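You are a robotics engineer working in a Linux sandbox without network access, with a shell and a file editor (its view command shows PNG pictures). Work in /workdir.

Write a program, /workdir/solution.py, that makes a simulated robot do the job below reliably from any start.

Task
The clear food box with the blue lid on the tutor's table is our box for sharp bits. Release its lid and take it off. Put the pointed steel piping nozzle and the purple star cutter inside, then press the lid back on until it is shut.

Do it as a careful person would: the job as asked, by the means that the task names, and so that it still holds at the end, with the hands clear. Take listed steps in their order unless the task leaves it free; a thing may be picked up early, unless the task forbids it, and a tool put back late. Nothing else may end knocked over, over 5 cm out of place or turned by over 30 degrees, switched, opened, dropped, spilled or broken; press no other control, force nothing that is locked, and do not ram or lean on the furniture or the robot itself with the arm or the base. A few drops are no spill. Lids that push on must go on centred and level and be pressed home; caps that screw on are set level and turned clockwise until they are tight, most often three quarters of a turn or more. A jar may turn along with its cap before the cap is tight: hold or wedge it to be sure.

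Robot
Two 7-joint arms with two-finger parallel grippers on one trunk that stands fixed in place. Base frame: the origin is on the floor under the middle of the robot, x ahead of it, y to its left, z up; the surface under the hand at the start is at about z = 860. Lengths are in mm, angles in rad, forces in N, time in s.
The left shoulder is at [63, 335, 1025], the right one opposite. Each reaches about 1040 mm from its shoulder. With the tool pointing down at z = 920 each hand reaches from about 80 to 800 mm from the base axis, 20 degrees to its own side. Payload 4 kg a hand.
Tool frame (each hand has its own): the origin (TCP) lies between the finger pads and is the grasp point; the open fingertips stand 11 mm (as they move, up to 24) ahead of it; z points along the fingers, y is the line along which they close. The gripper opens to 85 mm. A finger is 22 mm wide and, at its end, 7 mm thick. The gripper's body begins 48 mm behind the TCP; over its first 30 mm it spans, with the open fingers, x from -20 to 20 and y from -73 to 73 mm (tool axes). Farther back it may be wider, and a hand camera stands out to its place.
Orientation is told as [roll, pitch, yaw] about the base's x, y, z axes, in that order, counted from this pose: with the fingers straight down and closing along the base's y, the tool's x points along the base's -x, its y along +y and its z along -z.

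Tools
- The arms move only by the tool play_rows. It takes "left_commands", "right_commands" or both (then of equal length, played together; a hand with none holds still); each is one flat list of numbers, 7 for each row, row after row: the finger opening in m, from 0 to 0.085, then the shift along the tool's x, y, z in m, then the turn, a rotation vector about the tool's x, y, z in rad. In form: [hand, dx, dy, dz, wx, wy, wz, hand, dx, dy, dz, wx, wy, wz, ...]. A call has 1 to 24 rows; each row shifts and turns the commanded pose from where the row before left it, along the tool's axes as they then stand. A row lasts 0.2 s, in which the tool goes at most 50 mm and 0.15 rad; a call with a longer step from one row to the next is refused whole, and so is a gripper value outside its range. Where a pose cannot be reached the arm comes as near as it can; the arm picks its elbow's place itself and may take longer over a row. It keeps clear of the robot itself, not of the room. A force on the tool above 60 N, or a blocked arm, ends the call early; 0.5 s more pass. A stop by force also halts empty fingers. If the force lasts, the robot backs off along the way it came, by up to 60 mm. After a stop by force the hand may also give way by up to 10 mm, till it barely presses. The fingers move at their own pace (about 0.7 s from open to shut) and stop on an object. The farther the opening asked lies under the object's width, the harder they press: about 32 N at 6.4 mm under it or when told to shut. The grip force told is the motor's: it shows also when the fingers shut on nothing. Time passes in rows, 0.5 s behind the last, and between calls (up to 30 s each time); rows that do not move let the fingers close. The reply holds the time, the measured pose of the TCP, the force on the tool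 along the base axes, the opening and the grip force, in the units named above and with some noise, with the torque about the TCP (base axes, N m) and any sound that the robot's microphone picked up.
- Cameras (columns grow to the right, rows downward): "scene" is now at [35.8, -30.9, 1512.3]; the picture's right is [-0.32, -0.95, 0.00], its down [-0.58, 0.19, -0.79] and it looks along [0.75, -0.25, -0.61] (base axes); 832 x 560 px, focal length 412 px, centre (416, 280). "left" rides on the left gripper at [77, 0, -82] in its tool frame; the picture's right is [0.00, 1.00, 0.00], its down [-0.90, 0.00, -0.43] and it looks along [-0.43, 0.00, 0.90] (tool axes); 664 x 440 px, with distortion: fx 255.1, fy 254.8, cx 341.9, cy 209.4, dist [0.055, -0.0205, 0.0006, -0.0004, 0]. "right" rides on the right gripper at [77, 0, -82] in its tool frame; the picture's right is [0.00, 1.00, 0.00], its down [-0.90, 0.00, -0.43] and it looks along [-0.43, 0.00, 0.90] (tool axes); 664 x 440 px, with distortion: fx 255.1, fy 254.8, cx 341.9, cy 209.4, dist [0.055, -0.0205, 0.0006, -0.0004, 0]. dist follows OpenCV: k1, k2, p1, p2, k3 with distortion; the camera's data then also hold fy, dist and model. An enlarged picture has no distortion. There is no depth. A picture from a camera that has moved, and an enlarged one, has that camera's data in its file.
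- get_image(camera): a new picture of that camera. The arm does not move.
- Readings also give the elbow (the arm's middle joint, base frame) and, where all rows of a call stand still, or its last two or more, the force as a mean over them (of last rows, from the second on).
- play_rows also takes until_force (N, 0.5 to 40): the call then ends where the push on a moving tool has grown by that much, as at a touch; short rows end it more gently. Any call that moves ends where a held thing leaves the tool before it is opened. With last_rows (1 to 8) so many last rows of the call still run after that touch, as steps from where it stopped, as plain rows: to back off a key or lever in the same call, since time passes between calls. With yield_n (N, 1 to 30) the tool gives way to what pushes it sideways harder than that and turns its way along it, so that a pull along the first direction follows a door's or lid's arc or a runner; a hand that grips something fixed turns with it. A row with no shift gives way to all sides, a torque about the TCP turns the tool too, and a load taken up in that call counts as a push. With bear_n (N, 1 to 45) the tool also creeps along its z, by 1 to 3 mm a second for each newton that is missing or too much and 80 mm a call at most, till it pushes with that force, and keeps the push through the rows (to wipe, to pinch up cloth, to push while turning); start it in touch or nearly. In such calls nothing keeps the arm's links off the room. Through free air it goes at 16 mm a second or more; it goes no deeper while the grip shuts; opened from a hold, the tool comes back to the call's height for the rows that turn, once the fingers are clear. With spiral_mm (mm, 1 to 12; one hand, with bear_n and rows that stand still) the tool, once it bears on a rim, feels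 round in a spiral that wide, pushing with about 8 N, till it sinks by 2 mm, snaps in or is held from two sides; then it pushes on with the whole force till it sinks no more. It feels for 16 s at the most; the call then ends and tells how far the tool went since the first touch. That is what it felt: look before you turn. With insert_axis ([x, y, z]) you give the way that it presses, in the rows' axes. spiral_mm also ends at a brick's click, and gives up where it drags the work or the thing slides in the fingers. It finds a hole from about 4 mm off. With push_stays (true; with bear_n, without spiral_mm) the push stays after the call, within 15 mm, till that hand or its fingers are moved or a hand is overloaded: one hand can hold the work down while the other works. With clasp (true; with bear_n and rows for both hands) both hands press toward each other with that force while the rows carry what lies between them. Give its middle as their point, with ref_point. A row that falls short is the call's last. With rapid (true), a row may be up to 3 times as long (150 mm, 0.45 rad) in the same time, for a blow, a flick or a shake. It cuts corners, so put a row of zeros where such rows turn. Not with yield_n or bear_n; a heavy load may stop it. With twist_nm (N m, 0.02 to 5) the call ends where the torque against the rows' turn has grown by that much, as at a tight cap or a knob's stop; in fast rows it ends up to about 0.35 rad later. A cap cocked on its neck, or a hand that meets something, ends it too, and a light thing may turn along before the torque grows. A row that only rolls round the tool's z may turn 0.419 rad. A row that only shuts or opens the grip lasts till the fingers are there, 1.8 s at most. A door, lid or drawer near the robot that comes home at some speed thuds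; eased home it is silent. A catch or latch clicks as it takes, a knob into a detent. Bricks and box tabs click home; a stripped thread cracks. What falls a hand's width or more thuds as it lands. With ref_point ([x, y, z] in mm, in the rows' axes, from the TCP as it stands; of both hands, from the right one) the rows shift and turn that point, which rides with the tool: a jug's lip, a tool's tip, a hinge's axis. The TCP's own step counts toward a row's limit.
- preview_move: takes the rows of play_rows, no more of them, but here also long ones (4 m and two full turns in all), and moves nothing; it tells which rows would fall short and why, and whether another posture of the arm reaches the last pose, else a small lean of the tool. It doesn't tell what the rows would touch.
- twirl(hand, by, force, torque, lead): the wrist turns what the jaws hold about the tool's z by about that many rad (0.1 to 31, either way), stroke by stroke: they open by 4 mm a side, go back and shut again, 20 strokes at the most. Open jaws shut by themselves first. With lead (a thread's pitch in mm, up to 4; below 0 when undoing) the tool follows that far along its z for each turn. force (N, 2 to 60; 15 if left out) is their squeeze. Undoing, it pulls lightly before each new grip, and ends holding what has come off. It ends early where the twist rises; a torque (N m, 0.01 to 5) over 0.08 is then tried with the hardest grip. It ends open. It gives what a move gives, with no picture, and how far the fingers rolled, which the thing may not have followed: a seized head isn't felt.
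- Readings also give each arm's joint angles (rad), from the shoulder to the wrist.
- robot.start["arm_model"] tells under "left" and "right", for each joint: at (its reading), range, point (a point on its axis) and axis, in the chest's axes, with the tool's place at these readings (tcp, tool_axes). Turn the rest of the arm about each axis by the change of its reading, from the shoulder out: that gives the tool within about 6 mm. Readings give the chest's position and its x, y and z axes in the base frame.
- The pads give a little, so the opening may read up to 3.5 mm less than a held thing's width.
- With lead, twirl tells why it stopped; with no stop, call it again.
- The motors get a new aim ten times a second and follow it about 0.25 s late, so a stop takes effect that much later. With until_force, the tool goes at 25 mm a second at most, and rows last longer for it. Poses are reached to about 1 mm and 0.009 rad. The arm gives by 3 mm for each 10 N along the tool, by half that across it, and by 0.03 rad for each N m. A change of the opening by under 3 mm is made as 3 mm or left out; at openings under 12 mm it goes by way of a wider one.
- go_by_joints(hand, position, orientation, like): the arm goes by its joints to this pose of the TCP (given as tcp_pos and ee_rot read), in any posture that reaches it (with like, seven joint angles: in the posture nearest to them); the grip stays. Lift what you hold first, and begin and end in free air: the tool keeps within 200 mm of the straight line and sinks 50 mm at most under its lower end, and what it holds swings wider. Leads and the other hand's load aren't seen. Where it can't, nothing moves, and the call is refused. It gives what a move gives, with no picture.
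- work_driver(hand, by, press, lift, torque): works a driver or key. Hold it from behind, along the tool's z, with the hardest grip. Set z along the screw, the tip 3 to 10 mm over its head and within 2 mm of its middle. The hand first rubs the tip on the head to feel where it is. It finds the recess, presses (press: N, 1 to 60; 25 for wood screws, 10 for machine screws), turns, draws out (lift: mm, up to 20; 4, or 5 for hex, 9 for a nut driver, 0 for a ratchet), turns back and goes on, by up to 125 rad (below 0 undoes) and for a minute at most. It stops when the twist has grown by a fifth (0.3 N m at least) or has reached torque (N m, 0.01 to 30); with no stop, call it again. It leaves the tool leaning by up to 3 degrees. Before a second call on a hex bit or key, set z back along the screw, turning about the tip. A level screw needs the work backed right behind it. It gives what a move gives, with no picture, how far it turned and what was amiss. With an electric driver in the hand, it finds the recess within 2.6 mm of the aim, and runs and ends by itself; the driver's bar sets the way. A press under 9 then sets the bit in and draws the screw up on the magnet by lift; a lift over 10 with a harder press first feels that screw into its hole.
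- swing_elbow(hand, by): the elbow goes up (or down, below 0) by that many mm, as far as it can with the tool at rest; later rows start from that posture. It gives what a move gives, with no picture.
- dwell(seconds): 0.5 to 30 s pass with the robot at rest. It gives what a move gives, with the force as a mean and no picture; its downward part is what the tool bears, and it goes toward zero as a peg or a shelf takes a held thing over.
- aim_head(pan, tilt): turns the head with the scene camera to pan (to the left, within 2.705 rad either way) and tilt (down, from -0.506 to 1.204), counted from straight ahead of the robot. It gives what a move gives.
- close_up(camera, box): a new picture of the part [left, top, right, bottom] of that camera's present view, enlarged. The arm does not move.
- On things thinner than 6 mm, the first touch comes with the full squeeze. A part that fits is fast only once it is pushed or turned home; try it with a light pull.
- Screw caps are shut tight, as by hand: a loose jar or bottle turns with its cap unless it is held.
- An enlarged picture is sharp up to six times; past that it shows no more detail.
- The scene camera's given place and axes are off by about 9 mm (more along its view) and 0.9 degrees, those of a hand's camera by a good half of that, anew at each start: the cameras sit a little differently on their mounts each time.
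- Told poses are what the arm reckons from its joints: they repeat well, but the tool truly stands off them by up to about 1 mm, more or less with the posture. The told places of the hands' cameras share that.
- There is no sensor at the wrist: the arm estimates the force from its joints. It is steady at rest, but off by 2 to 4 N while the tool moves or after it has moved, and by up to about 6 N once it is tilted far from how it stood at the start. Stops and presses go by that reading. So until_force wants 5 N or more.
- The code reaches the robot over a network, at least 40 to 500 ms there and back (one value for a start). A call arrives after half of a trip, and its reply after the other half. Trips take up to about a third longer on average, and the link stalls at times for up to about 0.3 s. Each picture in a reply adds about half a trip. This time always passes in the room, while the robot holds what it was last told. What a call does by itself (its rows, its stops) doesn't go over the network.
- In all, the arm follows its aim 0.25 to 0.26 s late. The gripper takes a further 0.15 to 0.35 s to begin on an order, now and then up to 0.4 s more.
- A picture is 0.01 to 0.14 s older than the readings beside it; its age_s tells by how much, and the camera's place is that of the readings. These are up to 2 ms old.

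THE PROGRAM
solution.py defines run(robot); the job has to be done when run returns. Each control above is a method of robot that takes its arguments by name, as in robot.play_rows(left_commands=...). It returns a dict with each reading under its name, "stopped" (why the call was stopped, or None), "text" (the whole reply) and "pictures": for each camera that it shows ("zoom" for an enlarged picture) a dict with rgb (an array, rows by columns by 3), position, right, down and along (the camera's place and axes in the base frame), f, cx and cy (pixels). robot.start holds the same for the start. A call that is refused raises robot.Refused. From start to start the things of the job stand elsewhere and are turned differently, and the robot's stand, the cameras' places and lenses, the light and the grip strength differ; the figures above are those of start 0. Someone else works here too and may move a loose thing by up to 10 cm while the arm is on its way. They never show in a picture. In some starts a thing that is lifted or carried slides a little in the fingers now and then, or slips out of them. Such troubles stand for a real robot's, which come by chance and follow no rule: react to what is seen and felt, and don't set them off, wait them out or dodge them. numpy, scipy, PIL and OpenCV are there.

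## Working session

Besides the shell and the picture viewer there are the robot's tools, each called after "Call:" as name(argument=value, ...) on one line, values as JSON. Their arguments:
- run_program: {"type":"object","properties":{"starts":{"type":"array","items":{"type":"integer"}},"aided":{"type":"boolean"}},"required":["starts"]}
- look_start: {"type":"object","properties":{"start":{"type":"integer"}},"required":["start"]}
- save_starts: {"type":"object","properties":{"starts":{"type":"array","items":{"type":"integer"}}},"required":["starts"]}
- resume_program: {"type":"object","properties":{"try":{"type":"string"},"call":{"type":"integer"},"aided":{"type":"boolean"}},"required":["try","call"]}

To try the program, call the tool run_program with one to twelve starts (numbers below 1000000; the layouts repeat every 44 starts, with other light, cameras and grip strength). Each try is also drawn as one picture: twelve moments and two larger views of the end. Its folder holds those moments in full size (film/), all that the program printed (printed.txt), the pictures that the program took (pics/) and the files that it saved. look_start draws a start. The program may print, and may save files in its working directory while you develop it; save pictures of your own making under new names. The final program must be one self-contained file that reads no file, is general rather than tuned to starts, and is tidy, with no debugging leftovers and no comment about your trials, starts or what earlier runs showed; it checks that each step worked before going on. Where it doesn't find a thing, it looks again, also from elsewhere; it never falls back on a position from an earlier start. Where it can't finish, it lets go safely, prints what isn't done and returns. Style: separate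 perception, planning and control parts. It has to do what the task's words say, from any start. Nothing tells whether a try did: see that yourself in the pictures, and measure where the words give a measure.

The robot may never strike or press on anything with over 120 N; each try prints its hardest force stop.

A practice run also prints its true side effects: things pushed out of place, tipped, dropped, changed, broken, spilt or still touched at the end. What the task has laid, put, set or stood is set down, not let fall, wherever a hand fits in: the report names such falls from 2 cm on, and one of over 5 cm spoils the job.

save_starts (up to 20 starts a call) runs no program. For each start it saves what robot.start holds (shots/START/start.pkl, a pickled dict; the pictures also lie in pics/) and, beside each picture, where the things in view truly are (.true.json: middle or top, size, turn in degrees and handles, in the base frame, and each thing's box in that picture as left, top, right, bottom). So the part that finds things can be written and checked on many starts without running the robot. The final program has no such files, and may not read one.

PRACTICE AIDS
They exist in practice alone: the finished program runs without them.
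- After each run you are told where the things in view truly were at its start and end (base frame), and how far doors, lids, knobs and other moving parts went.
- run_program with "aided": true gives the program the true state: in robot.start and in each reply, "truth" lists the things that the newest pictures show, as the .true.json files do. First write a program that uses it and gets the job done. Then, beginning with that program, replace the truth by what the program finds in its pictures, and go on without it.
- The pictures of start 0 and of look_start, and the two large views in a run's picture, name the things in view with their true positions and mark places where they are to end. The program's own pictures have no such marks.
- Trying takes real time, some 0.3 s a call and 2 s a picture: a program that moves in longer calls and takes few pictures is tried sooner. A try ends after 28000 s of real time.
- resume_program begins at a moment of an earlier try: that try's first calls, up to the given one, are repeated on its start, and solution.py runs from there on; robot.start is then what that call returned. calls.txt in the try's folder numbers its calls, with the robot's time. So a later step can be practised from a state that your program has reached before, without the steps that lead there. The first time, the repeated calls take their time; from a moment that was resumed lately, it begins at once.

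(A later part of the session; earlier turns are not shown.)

```bash
cd /workdir; ./lg 051_start123 200 | head -150; cat dev/debug.py
```

```text
  20.6 >> survey #7
  20.6  =  lid scene (615.8 -251.9 911.0 y90.3 t0.0)  truth ([630.0, -267.0, 919.0], 90.0, 0, 9)
  29.9  -  plan left cost 2.0 None [0.89, 0.84, 0.0, 0.61, 0.15, 1.29, -1.48] [0.89, 0.85, 0.0, 0.6, 0.15, 1.31, -1.48]
  30.8    #12 play l 1  [562.7, -220.5, 1058.5] [0.384, 0.183, -2.527] F [-0.1, 0.5, 2.5] gap 85.2  
  36.7    #15 play l 19  [562.2, -220.2, 1057.3] [-0.38, 0.188, 1.48] F [1.1, 0.9, 1.5] gap 85.2  
  39.3    #18 play l 3  [589.6, -236.7, 991.8] [-0.38, 0.188, 1.48] F [0.5, 0.3, 2.8] gap 85.2  
  44.7    #20 play l 19  [589.0, -237.0, 988.1] [0.381, 0.187, -2.529] F [0.0, 0.4, 3.2] gap 85.2  
  56.3  -  plan right cost 0.6 None [0.14, 0.34, -0.0, 1.41, 0.04, 1.12, 0.95] [0.13, 0.35, -0.02, 1.41, 0.05, 1.12, 0.94]
  57.2    #26 play r 1  [589.5, -266.7, 1065.6] [0.241, 0.129, -2.028] F [1.6, -2.0, -0.8] gap 85.2  
  63.2    #29 play r 19  [590.0, -266.7, 1066.0] [-0.237, 0.124, 2.028] F [0.0, -1.3, -0.2] gap 85.2  
  65.7    #32 play r 3  [609.4, -267.2, 993.0] [-0.237, 0.124, 2.028] F [0.9, -1.6, 1.7] gap 85.2  
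  71.3    #34 play r 19  [609.3, -266.7, 993.3] [0.241, 0.126, -2.03] F [0.2, -2.1, -0.6] gap 85.2  
  78.3 >> survey #40
  78.3  =  lid scene (630.1 -268.2 911.0 y89.8 t0.0)  truth ([630.0, -267.0, 919.0], 90.0, 0, 71)
  78.3  =  nozzle scene (467.4 -25.1 860.0 y0.0 t0.0)  truth ([467.0, -25.0, 881.0], 169.0, 0, 78)
  78.3  =  star scene (670.1 -422.5 860.0 y38.0 t0.0)  truth ([668.0, -420.0, 870.0], -178.0, 0, 78)
  78.3 >> open_box #44
  90.3  -  plan right cost 2.0 (637.3 -268.7 860.0 y81.2 t0.0) [-0.8, 1.01, -0.5, 1.12, -0.57, 1.46, 2.04] [-0.81, 1.02, -0.53, 1.12, -0.55, 1.46, 2.02]
  90.3  =  lid right (630.4 -268.6 911.0 y90.0 t0.0)  truth ([630.0, -267.0, 919.0], 90.0, 0, 90)
  93.3    #48 play r 4  [620.5, -383.5, 914.7] [0.009, 1.054, -1.712] F [0.2, -2.3, 0.1] gap 85.2  
  93.3  =  lid right (630.7 -268.3 911.0 y89.9 t0.0)  truth ([630.0, -267.0, 919.0], 90.0, 0, 93)
  95.7    #51 play r 1  [620.9, -384.9, 915.6] [-0.005, 1.044, -1.725] F [-0.4, -2.5, -0.4] gap 85.2  
  96.7    #52 play r 1  [619.2, -384.0, 915.4] [0.007, 1.054, -1.714] F [0.8, -1.6, -0.2] gap 85.2  
 100.0    #53 play r 13  [629.4, -328.2, 882.8] [-0.005, 1.054, -1.728] F [0.8, -1.6, 0.1] gap 85.2  
 101.8    #54 play r 1  [629.3, -328.7, 883.1] [-0.005, 1.054, -1.73] F [0.7, -1.7, 0.1] gap 76.8  
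 103.4    #55 play l 1  [358.1, 579.7, 1221.6] [0.0, 0.141, -2.442] F [0.5, -0.6, 0.9] gap 40.4  ['heard: pop']
 110.4  -  plan left cost 0.8 None [1.06, 0.99, -0.5, 1.03, 1.46, 1.32, -0.26] [1.06, 0.99, -0.5, 1.03, 1.45, 1.32, -0.26]
 110.4  =  lid left (627.5 -257.2 911.0 y102.7 t0.0)  truth ([627.0, -258.0, 921.0], 102.0, 1, 110)
 112.7    #60 play l 1  [506.0, -268.4, 975.1] [-0.969, 0.002, 1.571] F [0.9, 1.0, 3.5] gap 40.4  
 115.0  -  plan left cost 1.5 None [1.18, 1.21, -0.5, 0.52, 1.43, 1.57, -0.12] [1.19, 1.2, -0.44, 0.52, 1.38, 1.56, -0.12]
 115.0  =  lid left (627.6 -256.3 911.0 y102.4 t0.0)  truth ([627.0, -258.0, 921.0], 102.0, 1, 115)
 117.7    #64 play l 3  [535.6, -277.1, 955.7] [-0.97, 0.004, 1.791] F [0.4, -0.2, 3.4] gap 40.4  
 118.6    #65 play l 1  [536.0, -276.6, 956.1] [-0.974, -0.005, 1.782] F [0.5, 0.2, 1.7] gap 40.4  
 121.3    #66 play l 10  [571.0, -268.3, 929.0] [-0.972, -0.005, 1.791] F [0.4, 0.6, 3.6] gap 40.4  
 122.8    #67 play l 1  [571.7, -267.9, 929.7] [-0.974, 0.002, 1.791] F [0.3, 0.7, 4.4] gap 20.4  
 124.0    #68 play l 2  [571.2, -268.0, 931.0] [-0.969, 0.002, 1.791] F [-0.7, 0.9, 3.4] gap 20.4  
 125.0    #69 play l 2  [571.0, -268.0, 933.8] [-0.971, 0.002, 1.791] F [-0.6, 0.4, 2.4] gap 20.4  
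 126.2    #70 play l 2  [571.2, -267.8, 934.9] [-0.965, -0.002, 1.789] F [-0.4, -0.2, -1.3] gap 20.4  
 127.2    #71 play l 2  [571.7, -267.8, 936.9] [-0.965, -0.004, 1.789] F [-0.6, -0.6, -2.8] gap 20.4  
 128.4    #72 play l 2  [572.3, -267.1, 940.1] [-0.965, -0.007, 1.791] F [1.9, -0.4, -3.6] gap 20.4  
 129.6    #73 play l 2  [572.2, -267.4, 940.9] [-0.967, -0.009, 1.792] F [2.9, 2.5, -5.4] gap 20.4  
 129.6 PRINT Trouble: the lid has not let go.
 129.6 >> let_go #73
 131.5    #74 play l 24 {'until_force': 5.0} [572.3, -267.6, 930.8] [-0.976, 0.004, 1.799] F [0.6, 2.7, 3.3] gap 20.4 STOP stopped in row 6 (left hand): the force on the tool changed by as much as was
 132.8    #75 play l 24 {'until_force': 5.0} [572.0, -267.8, 929.7] [-0.979, 0.002, 1.796] F [0.8, 3.7, 4.8] gap 20.4 STOP stopped in row 3 (left hand): the force on the tool changed by as much as was
 134.1    #76 play l 1  [571.0, -268.4, 929.5] [-0.97, 0.0, 1.787] F [0.2, 0.9, 2.9] gap 29.2  
 137.5    #77 play l 13  [518.5, -279.5, 965.9] [-0.972, 0.0, 1.787] F [0.3, -0.2, 2.9] gap 29.2  
 138.6    #78 play l 2  [518.8, -280.0, 996.4] [-0.97, 0.0, 1.788] F [0.2, 1.6, 2.2] gap 29.2  
 139.8    #79 play r 24 {'until_force': 5.0} [628.8, -330.4, 882.1] [0.005, 1.049, -1.721] F [1.0, -1.3, 1.1] gap 65.6 STOP stopped in row 2 (right hand): the force on the tool changed by as much as w
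 141.0    #80 play r 24 {'until_force': 5.0} [628.8, -330.1, 881.6] [0.009, 1.045, -1.717] F [-0.8, -0.7, 0.0] gap 64.4 STOP stopped in row 2 (right hand): the force on the tool changed by as much as 
 142.3    #81 play r 1  [628.7, -330.2, 881.7] [0.009, 1.045, -1.717] F [-0.8, -0.7, 0.4] gap 73.2  
 145.6    #82 play r 13  [619.9, -386.1, 914.6] [0.009, 1.045, -1.719] F [-0.1, -1.8, -0.7] gap 73.2  
 147.0    #83 play r 3  [620.1, -386.0, 944.5] [0.01, 1.044, -1.717] F [0.0, -1.9, -1.1] gap 73.2  
 160.5 >> survey #86
 160.5  =  lid scene (628.0 -256.2 911.0 y102.8 t0.0)  truth ([627.0, -254.0, 921.0], 103.0, 0, 154)
 160.5  =  nozzle scene (467.4 -25.1 860.0 y0.0 t0.0)  truth ([467.0, -25.0, 881.0], 169.0, 0, 160)
 160.5  =  star scene (670.1 -422.5 860.0 y38.1 t0.0)  truth ([668.0, -420.0, 870.0], -178.0, 0, 160)
 160.5 >> open_box #90
 160.5 >> make_room #90
 160.5 >> slide #90
 168.7    #91 play l 1  [357.8, 579.2, 1221.3] [-0.002, 0.141, -2.44] F [0.4, 0.4, 1.1] gap 85.2  
 176.9  -  plan left cost 1.1 (628.0 -256.2 860.0 y102.8 t0.0) [0.38, 0.76, 0.0, 1.58, -1.55, 0.79, 2.16] [0.36, 0.76, -0.04, 1.58, -1.54, 0.76, 2.17]
 176.9  =  lid left (627.1 -257.2 911.0 y103.2 t0.0)  truth ([627.0, -254.0, 921.0], 103.0, 0, 177)
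 179.9    #96 play l 4  [599.7, -143.5, 916.1] [0.005, 1.051, 1.804] F [0.4, 1.2, 3.0] gap 85.2  
 180.8    #97 play l 1  [601.2, -143.2, 915.8] [0.005, 1.051, 1.804] F [0.1, 1.9, 2.7] gap 85.2  
 184.3    #98 play l 14  [613.4, -199.4, 882.7] [0.005, 1.051, 1.804] F [0.1, 1.2, 4.5] gap 85.2  
 186.3    #99 play l 1  [613.6, -199.2, 882.9] [-0.003, 1.051, 1.798] F [-0.1, 1.2, 3.4] gap 77.6  
 190.5    #100 play l 17  [613.1, -120.2, 884.0] [-0.003, 1.049, 1.798] F [0.4, 1.8, 2.8] gap 77.6  
 191.8    #101 play l 1  [613.4, -119.3, 884.3] [-0.005, 1.049, 1.796] F [0.2, 0.9, 3.4] gap 85.2  
 195.3    #102 play l 14  [600.8, -64.5, 914.8] [-0.005, 1.049, 1.796] F [0.7, 0.8, 3.5] gap 85.2  
 196.8    #103 play l 4  [596.3, -46.5, 961.1] [0.012, 1.058, 1.813] F [0.1, 1.1, 2.6] gap 85.2  
 208.0 >> survey #107
 208.0  =  lid scene (627.4 -175.7 911.0 y103.2 t0.0)  truth ([626.0, -175.0, 921.0], 103.0, 0, 198)
 208.0  =  nozzle scene (467.4 -25.1 860.0 y0.0 t0.0)  truth ([467.0, -25.0, 881.0], 169.0, 0, 208)
 208.0  =  star scene (670.1 -422.5 860.0 y38.2 t0.0)  truth ([668.0, -420.0, 870.0], -178.0, 0, 208)
 208.0 >> open_box #111
 212.9    #112 play r 1  [358.6, -579.0, 1221.0] [0.0, 0.138, 2.44] F [0.7, -0.7, 1.0] gap 85.2  
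 219.4  -  plan right cost 1.4 (629.7 -175.2 860.0 y100.3 t0.0) [-0.5, 1.19, -0.5, 0.69, -0.5, 1.75, 1.96] [-0.5, 1.2, -0.52, 0.69, -0.48, 1.75, 1.95]
 219.4  =  lid right (626.7 -175.6 911.0 y103.6 t0.0)  truth ([626.0, -175.0, 921.0], 103.0, 0, 219)
 222.4    #116 play r 4  [651.1, -290.0, 914.8] [-0.004, 1.051, -1.389] F [0.1, -2.0, 0.2] gap 85.2  
 222.4  =  lid right (626.5 -175.7 911.0 y103.5 t0.0)  truth ([626.0, -175.0, 921.0], 103.0, 0, 222)
 224.9    #119 play r 1  [650.1, -289.9, 916.1] [-0.002, 1.051, -1.389] F [1.1, -2.3, -0.6] gap 85.2  
 225.8    #120 play r 1  [650.2, -289.6, 914.9] [-0.003, 1.051, -1.391] F [1.0, -1.7, -0.3] gap 85.2  
 229.1    #121 play r 13  [640.0, -233.6, 882.3] [-0.003, 1.051, -1.381] F [0.7, -2.1, 0.3] gap 85.2  
 231.0    #122 play r 1  [639.9, -233.8, 882.6] [0.01, 1.047, -1.37] F [0.9, -2.3, 0.0] gap 77.2  
 232.6    #123 play l 1  [357.9, 579.7, 1221.1] [0.0, 0.141, -2.44] F [0.6, -0.2, 0.9] gap 40.0  
 238.9  -  plan left cost 0.8 None [1.04, 0.99, -0.5, 1.03, 1.4, 1.5, -0.39] [1.05, 0.99, -0.48, 1.03, 1.38, 1.49, -0.39]
 238.9  =  lid left (627.0 -173.1 911.0 y104.4 t0.0)  truth ([626.0, -175.0, 921.0], 103.0, 0, 239)
 241.7    #128 play l 3  [535.3, -196.7, 955.1] [-0.965, -0.002, 1.815] F [0.4, 0.8, 2.5] gap 40.0  
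 242.6    #129 play l 1  [536.0, -196.4, 955.4] [-0.974, 0.002, 1.824] F [0.3, 1.6, 1.9] gap 40.0  
 245.2    #130 play l 9  [571.9, -187.4, 928.9] [-0.965, 0.0, 1.824] F [-0.2, 0.2, 3.6] gap 40.0  
 246.6    #131 play l 1  [572.0, -187.6, 929.8] [-0.969, 0.0, 1.824] F [0.3, 0.1, 4.9] gap 20.4  
 247.7    #132 play l 2  [571.7, -187.6, 931.8] [-0.965, 0.0, 1.824] F [0.7, 0.9, 3.0] gap 20.4  
 248.8    #133 play l 2  [571.7, -187.7, 933.9] [-0.965, 0.0, 1.824] F [0.6, 1.4, 2.7] gap 20.4  
 249.9    #134 play l 2  [571.7, -187.3, 935.3] [-0.963, -0.001, 1.824] F [1.0, 1.1, 0.3] gap 20.4  
 251.0    #135 play l 2  [571.7, -187.5, 937.4] [-0.962, -0.002, 1.822] F [0.8, 0.3, -1.5] gap 20.4  
 252.1    #136 play l 2  [572.0, -187.8, 939.9] [-0.96, -0.003, 1.82] F [0.5, -0.4, -4.7] gap 20.4  
 253.2    #137 play l 2  [571.8, -187.4, 941.6] [-0.96, -0.007, 1.822] F [0.6, -0.2, -6.8] gap 20.4  
 253.2 PRINT Trouble: the lid has not let go.
 253.2 >> let_go #137
 255.1    #138 play l 24 {'until_force': 5.0} [571.9, -187.5, 930.3] [-0.974, -0.002, 1.824] F [-0.3, -0.8, 3.3] gap 20.4 STOP stopped in row 6 (left hand): the force on the tool changed by as much as
 256.4    #139 play l 24 {'until_force': 5.0} [571.7, -187.7, 929.8] [-0.978, -0.003, 1.825] F [-0.6, -0.4, 4.8] gap 20.4 STOP stopped in row 3 (left hand): the force on the tool changed by as much as
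 257.7    #140 play l 1  [571.8, -187.6, 929.6] [-0.967, 0.002, 1.826] F [0.2, 1.1, 3.2] gap 29.2  
 261.0    #141 play l 13  [519.4, -200.8, 966.3] [-0.967, 0.002, 1.826] F [-0.6, 0.5, 2.4] gap 29.2  
 262.1    #142 play l 2  [519.1, -200.3, 995.7] [-0.965, 0.004, 1.826] F [-0.1, 1.0, 2.3] gap 29.2  
 263.3    #143 play r 24 {'until_force': 5.0} [639.8, -234.1, 882.0] [0.017, 1.047, -1.363] F [-0.3, -2.0, -0.1] gap 77.2 STOP stopped in row 2 (right hand): the force on the tool changed by as much a
 264.5    #144 play r 24 {'until_force': 5.0} [639.9, -234.1, 882.0] [0.017, 1.045, -1.363] F [-0.8, -2.0, 0.3] gap 77.2 STOP stopped in row 2 (right hand): the force on the tool changed by as much as
 265.8    #145 play r 1  [639.9, -234.1, 882.0] [0.017, 1.045, -1.363] F [-0.7, -2.0, -0.3] gap 85.2  
 269.3    #146 play r 14  [650.8, -289.7, 914.7] [0.017, 1.045, -1.363] F [0.5, -1.3, -0.4] gap 85.2  
 270.6    #147 play r 3  [650.2, -288.8, 944.2] [0.019, 1.046, -1.361] F [-0.1, -0.8, 0.1] gap 85.2  
 283.6 >> survey #150
 283.6  =  lid scene (625.1 -176.6 911.0 y101.7 t0.0)  truth ([626.0, -174.0, 921.0], 104.0, 0, 277)
 283.6  =  nozzle scene (467.4 -25.1 860.0 y0.0 t0.0)  truth ([467.0, -25.0, 881.0], 169.0, 0, 284)
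 283.6  =  star scene (670.0 -422.4 860.0 y38.1 t0.0)  truth ([668.0, -420.0, 870.0], -178.0, 0, 284)
 283.6 >> open_box #154
 294.3  -  plan right cost 1.2 (625.1 -176.6 860.0 y101.7 t0.0) [-0.49, 1.2, -0.5, 0.65, -0.49, 1.79, 1.96] [-0.5, 1.22, -0.54, 0.65, -0.46, 1.78, 1.95]
 294.3  =  lid right (626.6 -175.0 911.0 y104.0 t0.0)  truth ([626.0, -174.0, 921.0], 104.0, 0, 294)
 297.2    #158 play r 4  [654.4, -288.7, 915.5] [-0.007, 1.054, -1.337] F [0.0, -0.6, -0.7] gap 85.2  
 297.2  =  lid right (626.8 -175.2 911.0 y103.9 t0.0)  truth ([626.0, -174.0, 921.0], 104.0, 0, 297)
 299.6    #161 play r 1  [655.5, -289.2, 915.9] [-0.005, 1.053, -1.337] F [1.1, -2.1, 0.1] gap 85.2  
 300.5    #162 play r 1  [654.1, -288.1, 914.9] [0.013, 1.051, -1.312] F [1.0, -1.6, 1.2] gap 85.2  
 303.8    #163 play r 13  [641.5, -232.8, 883.1] [-0.012, 1.047, -1.339] F [0.1, -1.5, 0.5] gap 85.2  
 305.7    #164 play r 1  [641.7, -233.3, 882.7] [-0.01, 1.045, -1.339] F [0.2, -2.0, 0.4] gap 77.2  
 307.1    #165 play l 1  [357.4, 579.7, 1220.7] [0.002, 0.142, -2.446] F [0.4, 0.1, 0.6] gap 40.0  
 320.1  -  plan left cost 0.9 None [1.05, 1.0, -0.5, 1.02, -1.74, -1.5, -0.38] [1.05, 0.99, -0.48, 1.02, -1.76, -1.5, -0.39]
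 320.1  =  lid left (630.2 -174.6 911.0 y105.0 t0.0)  truth ([627.0, -173.0, 921.0], 104.0, 0, 320)
 323.0    #172 play l 3  [539.4, -198.8, 954.9] [0.972, 0.004, -1.309] F [-0.6, 0.8, 1.9] gap 40.0  
 323.9    #173 play l 1  [539.1, -198.8, 955.4] [0.972, 0.004, -1.309] F [-0.2, 0.8, 1.7] gap 40.0  
 326.4    #174 play l 9  [575.2, -189.5, 930.6] [0.97, -0.005, -1.309] F [-1.0, 0.6, 3.1] gap 40.0  
 327.9    #175 play l 1  [574.7, -189.9, 931.0] [0.974, -0.005, -1.309] F [-2.0, -0.7, 4.4] gap 20.4  
 329.0    #176 play l 2  [574.8, -189.9, 932.7] [0.969, -0.005, -1.309] F [-0.6, 0.3, 3.0] gap 20.4  
 330.1    #177 play l 2  [574.7, -189.6, 934.2] [0.967, -0.004, -1.309] F [-0.8, 0.2, 0.7] gap 20.4  
 331.2    #178 play l 2  [574.9, -189.9, 935.8] [0.967, -0.004, -1.311] F [0.0, -0.6, -1.6] gap 20.4  
 332.3    #179 play l 2  [574.6, -189.8, 937.7] [0.967, 0.0, -1.311] F [-0.3, -0.3, -3.5] gap 20.4  
 333.4    #180 play l 2  [575.0, -189.5, 939.8] [0.965, 0.004, -1.311] F [0.6, -0.8, -5.8] gap 20.4  
 334.5    #181 play l 2  [575.2, -189.7, 941.2] [0.965, 0.005, -1.313] F [-0.6, 0.0, -6.1] gap 20.4  
 334.5 PRINT Trouble: the lid has not let go.
 334.5 >> let_go #181
 336.4    #182 play l 24 {'until_force': 5.0} [575.0, -190.2, 931.7] [0.979, -0.009, -1.309] F [-1.0, 0.0, 4.1] gap 20.4 STOP stopped in row 6 (left hand): the force on the tool changed by as much as 
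 337.8    #183 play l 24 {'until_force': 5.0} [575.0, -189.9, 929.7] [0.984, -0.002, -1.311] F [-0.2, 0.1, 3.9] gap 20.4 STOP stopped in row 3 (left hand): the force on the tool changed by as much as 
 339.0    #184 play l 24 {'until_force': 5.0} [575.0, -190.0, 930.2] [0.976, -0.003, -1.311] F [-0.5, 1.5, 3.5] gap 20.4 STOP stopped in row 3 (left hand): the force on the tool changed by as much as 
 340.4    #185 play l 1  [574.8, -190.0, 929.9] [0.967, 0.0, -1.311] F [0.0, 0.4, 2.9] gap 28.0  
 343.9    #186 play l 14  [522.8, -203.3, 966.8] [0.967, -0.001, -1.311] F [0.7, 0.0, 3.3] gap 28.0  
 345.0    #187 play l 2  [523.0, -203.2, 996.2] [0.965, 0.0, -1.311] F [0.7, 0.6, 4.2] gap 28.0  
 346.2    #188 play r 24 {'until_force': 5.0} [642.2, -233.4, 882.3] [-0.007, 1.044, -1.335] F [0.3, -1.6, 0.8] gap 77.2 STOP stopped in row 2 (right hand): the force on the tool changed by as much as
 347.4    #189 play r 24 {'until_force': 5.0} [642.2, -233.4, 882.3] [-0.007, 1.044, -1.335] F [-0.1, -0.8, 0.6] gap 77.2 STOP stopped in row 2 (right hand): the force on the tool changed by as much a
 348.9    #190 play r 1  [642.2, -233.4, 882.3] [-0.007, 1.044, -1.335] F [0.1, -1.0, 0.3] gap 85.2  
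 352.4    #191 play r 14  [655.7, -287.6, 914.3] [-0.007, 1.044, -1.336] F [0.7, -2.1, 0.9] gap 85.2  
 353.8    #192 play r 3  [656.4, -287.1, 945.5] [-0.004, 1.042, -1.335] F [1.6, -2.8, -0.4] gap 85.2  
 372.2 >> survey #196


# ---- development only
import builtins, time, traceback, sys
np.set_printoptions(suppress=True, precision=1, linewidth=200)
_log = open('log.txt', 'w')
_clock = [0.0]
def log(*a): builtins.print('%6.1f' % _clock[0], *a, file=_log, flush=True)
def print(*a):
    log('PRINT', *a); builtins.print(str(a[0])[:150])
def fmt(T):
    if T is None: return 'None'
    return '(%.1f %.1f %.1f y%.1f t%.1f)' % (*T[:3, 3], np.degrees(yaw_of(T)), np.degrees(tilt_of(T)))
_truth = {}
_NAMES = {'food box': 'box', 'used piping nozzle': 'nozzle', 'star cookie cutter': 'star', 'lid': 'lid'}
_ncall = [0]
_call = Body.call
def call(self, control, **kw):
    reply = _call(self, control, **kw); _clock[0] = reply.get('clock', _clock[0]); _ncall[0] += 1
    T = reply.get('truth')
    if T:
        for t in (T.get('things', T) if isinstance(T, dict) else T):
            if t['name'] in _NAMES: _truth[_NAMES[t['name']]] = (t['centre'], t.get('yaw'), t.get('tilt'), round(_clock[0]))
    h = kw.get('hand') or next((x for x in HANDS if x + '_commands' in kw), None)
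    extra = [l for l in reply['text'].split('\n') if not l.startswith(('left_', 'right_', 'chest', 'head ', 'clock', 'stopped')) and 'allow a turn' not in l and l.strip()]
    if h:
        log('   #%d' % _ncall[0], control[:4], h[0], len(kw.get(h + '_commands', [])) // 7, {k: v for k, v in kw.items() if k in ('until_force', 'bear_n')} or '', reply[h + '_tcp_pos'], reply[h + '_ee_rot'], 'F', reply[h + '_contact_force'], 'M', reply[h + '_moment'], 'gap', reply[h + '_finger_gap'], ('STOP ' + reply['stopped'][:90]) if reply['stopped'] else '', [e[:120] for e in extra] or '')
    return reply
Body.call = call
def wrap(cls, name, show=None):
    f = getattr(cls, name)
    def g(self, *a, **k):
        if show is None: log('>>', name, *[x for x in a if isinstance(x, str)], '#%d' % _ncall[0])
        r = f(self, *a, **k)
        if show: show(self, r, *a, **k)
        return r
    setattr(cls, name, g)
for _n in 'hook_lid seat_lid open_box make_room take_lid park_lid lay_lid_down put_lid_on press_lid slide prepare_route set_aside put_in let_go search survey set_down'.split(): wrap(Job, _n)
wrap(Job, 'locate', lambda s, r, name, view: log(' = ', name, view.camera, r and fmt(getattr(s.scene, name)), 'TIPPED' if name in s.scene.tipped else '', 'truth', _truth.get(name)))
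wrap(Job, 'lid_in_hand', lambda s, r, hand, grip: log(' =  in hand', step_of(grip @ inverse(r)) * [1, 1, 1, 57.3, 57.3, 57.3], fmt(s.body.tool(hand) @ inverse(r)), _truth.get('lid')))
wrap(Job, 'begin', lambda s, r, *a, **k: log(' -  plan', r.hand, 'cost %.1f' % r.cost, fmt(r.spot), r.postures[0].round(2).tolist(), s.body.posture(r.hand).round(2).tolist()))
_solve = solve_mount
def solve_mount(*a):
    r = _solve(*a); log(' =  mount', step_of(r[0]) * [1, 1, 1, 1000, 1000, 1000], fmt(r[1]), 'misfit %.2f' % r[2], [round(float(s.support), 2) for s in a[0]], _truth.get('lid')); return r
_fit = fit_outline
_spot_box = spot_box
def spot_box(*a):
    r = _spot_box(*a); _supports.append(round(float(r[1]), 2)); return r
def fit_outline(view, image, shape, *a, **k):
    r = _fit(view, image, shape, *a, **k); _supports.append(round(float(r.support), 2)); return r
_supports = []
for _n in ('lid', 'box', 'star'):
    def _show(s, r, *a, _n=_n, **k):
        log('      fit', _n, _supports[-3:]); _supports.clear()
    wrap(Eyes, _n, _show)
_meet = meeting_point
def meeting_point(rays):
    r = _meet(rays); log('      icing', r[0], '%.1f' % r[1]); return r
import pickle, copy
_meta = []
_vinit = View.__init__
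def _vi(self, camera, picture, *a):
    _vinit(self, camera, picture, *a); self.key = int(np.asarray(picture['rgb']).astype(np.int64).sum())
    if _meta and _open[0]: _meta[-1]['zoom_keys'].append(self.key)
View.__init__ = _vi
_open = [False]
def _record(kind, eyes, view, **kw):
    sc = eyes.scene
    _meta.append(dict(kind=kind, key=view.key, zoom_keys=[], camera=view.camera, told=view.told, f=view.f, mount=eyes.mounts[view.camera], scene=dict(vars(sc)), truth=copy.deepcopy(_truth), t=_clock[0], **kw))
    pickle.dump(_meta, open('meta.pkl', 'wb'))
for _n in ('lid', 'box', 'star', 'icing'):
    def _mk(_n, f):
        def g(self, view, *a):
            _record(_n, self, view, args=a if _n != 'star' else (0,)); _open[0] = True
            try: return f(self, view, *a)
            finally:
                _open[0] = False; pickle.dump(_meta, open('meta.pkl', 'wb'))
        return g
    setattr(Eyes, _n, _mk(_n, getattr(Eyes, _n)))
_run = run
def run(robot):
    t = time.process_time()
    try: _run(robot)
    except BaseException:
        log(traceback.format_exc()); raise
    log('END cpu %.0f calls %d' % (time.process_time() - t, _ncall[0]))
```

```bash
cd /workdir; sed -n 305,398p src/c_planning.py; ls runs/051_start123 runs/051_start123/film runs/051_start123/pics | head -80
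```

```text
        around = [things[name] for name in ('table', 'rail', 'trunk', 'cake', 'arm') if name in things]
        for batch in np.split(order, range(60, len(order), 60)):
            batch_load = load and (load[0], load[1][batch])
            totals = costs[batch] + self.crowding(hand, routes[batch], legs, things, batch_load)
            batch, totals = batch[np.isfinite(totals)], totals[np.isfinite(totals)]
            if not len(batch):
                continue
            postures = np.tile(now, (len(batch), 1, 1))
            if not from_here:
                postures = arm.postures_for(routes[batch, 0])
            batch, totals = (np.repeat(values, postures.shape[1]) for values in (batch, totals))
            postures, reached = arm.track(postures.reshape(-1, 7), routes[batch, 0], 3)
            path, marks = [postures], [0]
            for k, leg in enumerate(legs):
                for goals in stations(routes[batch, k], routes[batch, k + 1], 2 * leg.steps).swapaxes(0, 1)[1:]:
                    postures, arrived = arm.track(postures, goals, 3)
                    reached &= arrived
                    path.append(postures)
                marks.append(len(path) - 1)
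            path = np.stack(path, 1)
            room = clearances(around, arm.links(path[:, ::2]).reshape(len(path), -1, 3), 55).min(0)
            totals = totals + arm.strain(path) + np.exp(-np.abs(room) / 20)
            totals += 0.12 * np.abs(path[:, 0] - now).max(1)
            totals[~reached | (room < 0)] = np.inf
            best = totals.argmin()
            if np.isfinite(totals[best]):
                choice = batch[best]
                return Plan(hand, routes[choice], path[best, marks], totals[best], choice, legs[0].opening)
        return None

    def way(self, hand, goal, opening, scene, other_arm=None):
        """Postures through which the empty hand can go by its joints to a goal posture."""
        arm, now = self.arms[hand], self.posture_of(hand)
        things = [entry for name, entry in obstacles(scene, other_arm).items() if name != 'walls']
        up = np.array([0, -1, 0, 0, 0, 0, 0])
        middle = (now + goal) / 2
        options = [[]] + [[middle + lift * up] for lift in (0.15, 0.3, 0.5)]
        options += [[now + lift * up, goal + lift * up] for lift in (0.2, 0.4, 0.6)] + [[STOWED]]
        rooms = []
        for option in options:
            stops = [now, *option, goal]
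            path = np.vstack([np.linspace(a, b, 20) for a, b in zip(stops, stops[1:])])
            room = np.minimum(clearances(things, *swept(arm.forward(path)[0][:, None], hand_balls(opening))),
                              clearances(things, arm.links(path), 55)).min(0)
            if room.min() > min(30, 0.85 * room[0], 0.85 * room[-1], room[0] - 1, room[-1] - 1):
                return stops[1:]
            rooms.append((room.min(), stops[1:]))
        room, stops = max(rooms, key=lambda entry: entry[0])
        return stops if room > 5 else None

    def views(self, scene, target, stances, hands=HANDS, outlook=OUTLOOKS[0]):
        """Poses that point a hand at a target, one for each stance: a distance and a roll."""
        wanted = aim(*outlook)[:3, 2]
        routes, costs = [], []
        for heading, dip in itertools.product(np.radians(np.arange(-180, 180, 15)), (0.6, 0.8, 1.0, 1.15, 1.3)):
            tool = shift(*target) @ aim(heading, dip)
            routes.append([tool @ shift(z=-distance) @ turn(z=roll) for distance, roll in stances])
            costs.append(3 * np.sum((tool[:3, 2] - wanted) ** 2))
        routes = np.array(routes)
        legs = [Leg(WIDE_OPEN, steps=4)] * len(stances)
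        routes, things = np.concatenate([routes, routes[:, -1:]], 1), obstacles(scene)
        for name, (T, parts, berth) in things.items():
            things[name] = T, parts, berth + 20
        return best_of(self.choose(hand, routes, costs + self.crowding(hand, routes, legs, things), legs, things)
                       for hand in hands)

    def hold(self, scene, hand, way=np.zeros(3)):
        """The route on which a hand takes the box low down at one end and slides it a way.

        The plan's spot is where the box stands once the fingers have shut on it.
        """
        routes, costs, boxes = [], [], []
        for end, askew, dip in itertools.product((0, np.pi), np.arange(-4, 5) * 0.05, (0.45, 0.52)):
            fingertips = scene.box @ turn(z=end) @ shift(x=-48) @ turn(z=askew)
            tool = fingertips @ shift(z=16) @ aim(0, dip) @ shift(z=-fingertip_ahead(77))
            onto = np.array([raised(tool @ shift(z=-85), 35), tool @ shift(z=-65), tool])
            routes.append([*onto, *(shift(*way) @ onto[::-1])])
            costs.append(6 * abs(askew) + 3 * (dip - 0.45))
            boxes.append(fingertips @ shift(x=48) @ turn(z=-end))
        close = ('table', *moving_with(scene, 'box'))
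        legs = [Leg(WIDE_OPEN)] + [Leg(WIDE_OPEN, close, 4)] * 4
        plan = self.choose(hand, np.array(routes), np.array(costs), legs, obstacles(scene))
        return plan and replace(plan, spot=boxes[plan.choice])

    def pinch(self, scene, hand, other_arm):
        """The route on which a hand takes the shut lid by its edge and lifts it."""
        seats = scene.lid @ np.array([turn(), turn(), turn(z=np.pi), turn(z=np.pi)])
        grips = np.array([pinch_pose(roll) for roll in (-np.pi / 2, np.pi / 2)] * 2)
        tools = seats @ grips
        routes = np.array([[tool @ shift(z=-80), tool @ shift(z=-45), tool, *(unhooking(seat) @ grip)]
                           for tool, seat, grip in zip(tools, raised(seats, 2), grips)])
        legs = [Leg(60), Leg(40, ('box', 'lid'), 3)] + [Leg(21, ('box', 'lid'), 1)] * 3
        plan = self.choose(hand, routes, np.zeros(len(grips)), legs, obstacles(scene, other_arm))
        return plan and replace(plan, opening=40, grip=grips[plan.choice])
runs/051_start123:
calls.txt
film
film.png
log.txt
meta.pkl
pics
printed.txt
solution.py

runs/051_start123/film:
00_0s.png
01_45s.png
02_79s.png
03_132s.png
04_184s.png
05_277s.png
06_372s.png
07_499s.png
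08_562s.png
09_671s.png
10_743s.png
11_847s.png

runs/051_start123/pics:
000_left.json
000_left.png
000_right.json
000_right.png
000_scene.json
000_scene.png
010_scene.json
010_scene.png
011_scene.json
011_scene.png
012_zoom.json
012_zoom.png
017_left.json
017_left.png
018_zoom.json
018_zoom.png
021_left.json
021_left.png
022_zoom.json
022_zoom.png
024_left.json
024_left.png
027_left.json
027_left.png
028_zoom.json
028_zoom.png
034_right.json
034_right.png
035_zoom.json
035_zoom.png
038_right.json
038_right.png
039_zoom.json
039_zoom.png
042_right.json
042_right.png
045_right.json
045_right.png
047_scene.json
047_scene.png
048_zoom.json
048_zoom.png
050_scene.json
050_scene.png
051_scene.json
051_scene.png
052_zoom.json
052_zoom.png
053_zoom.json
053_zoom.png
054_zoom.json
054_zoom.png
057_right.json
057_right.png
058_zoom.json
```

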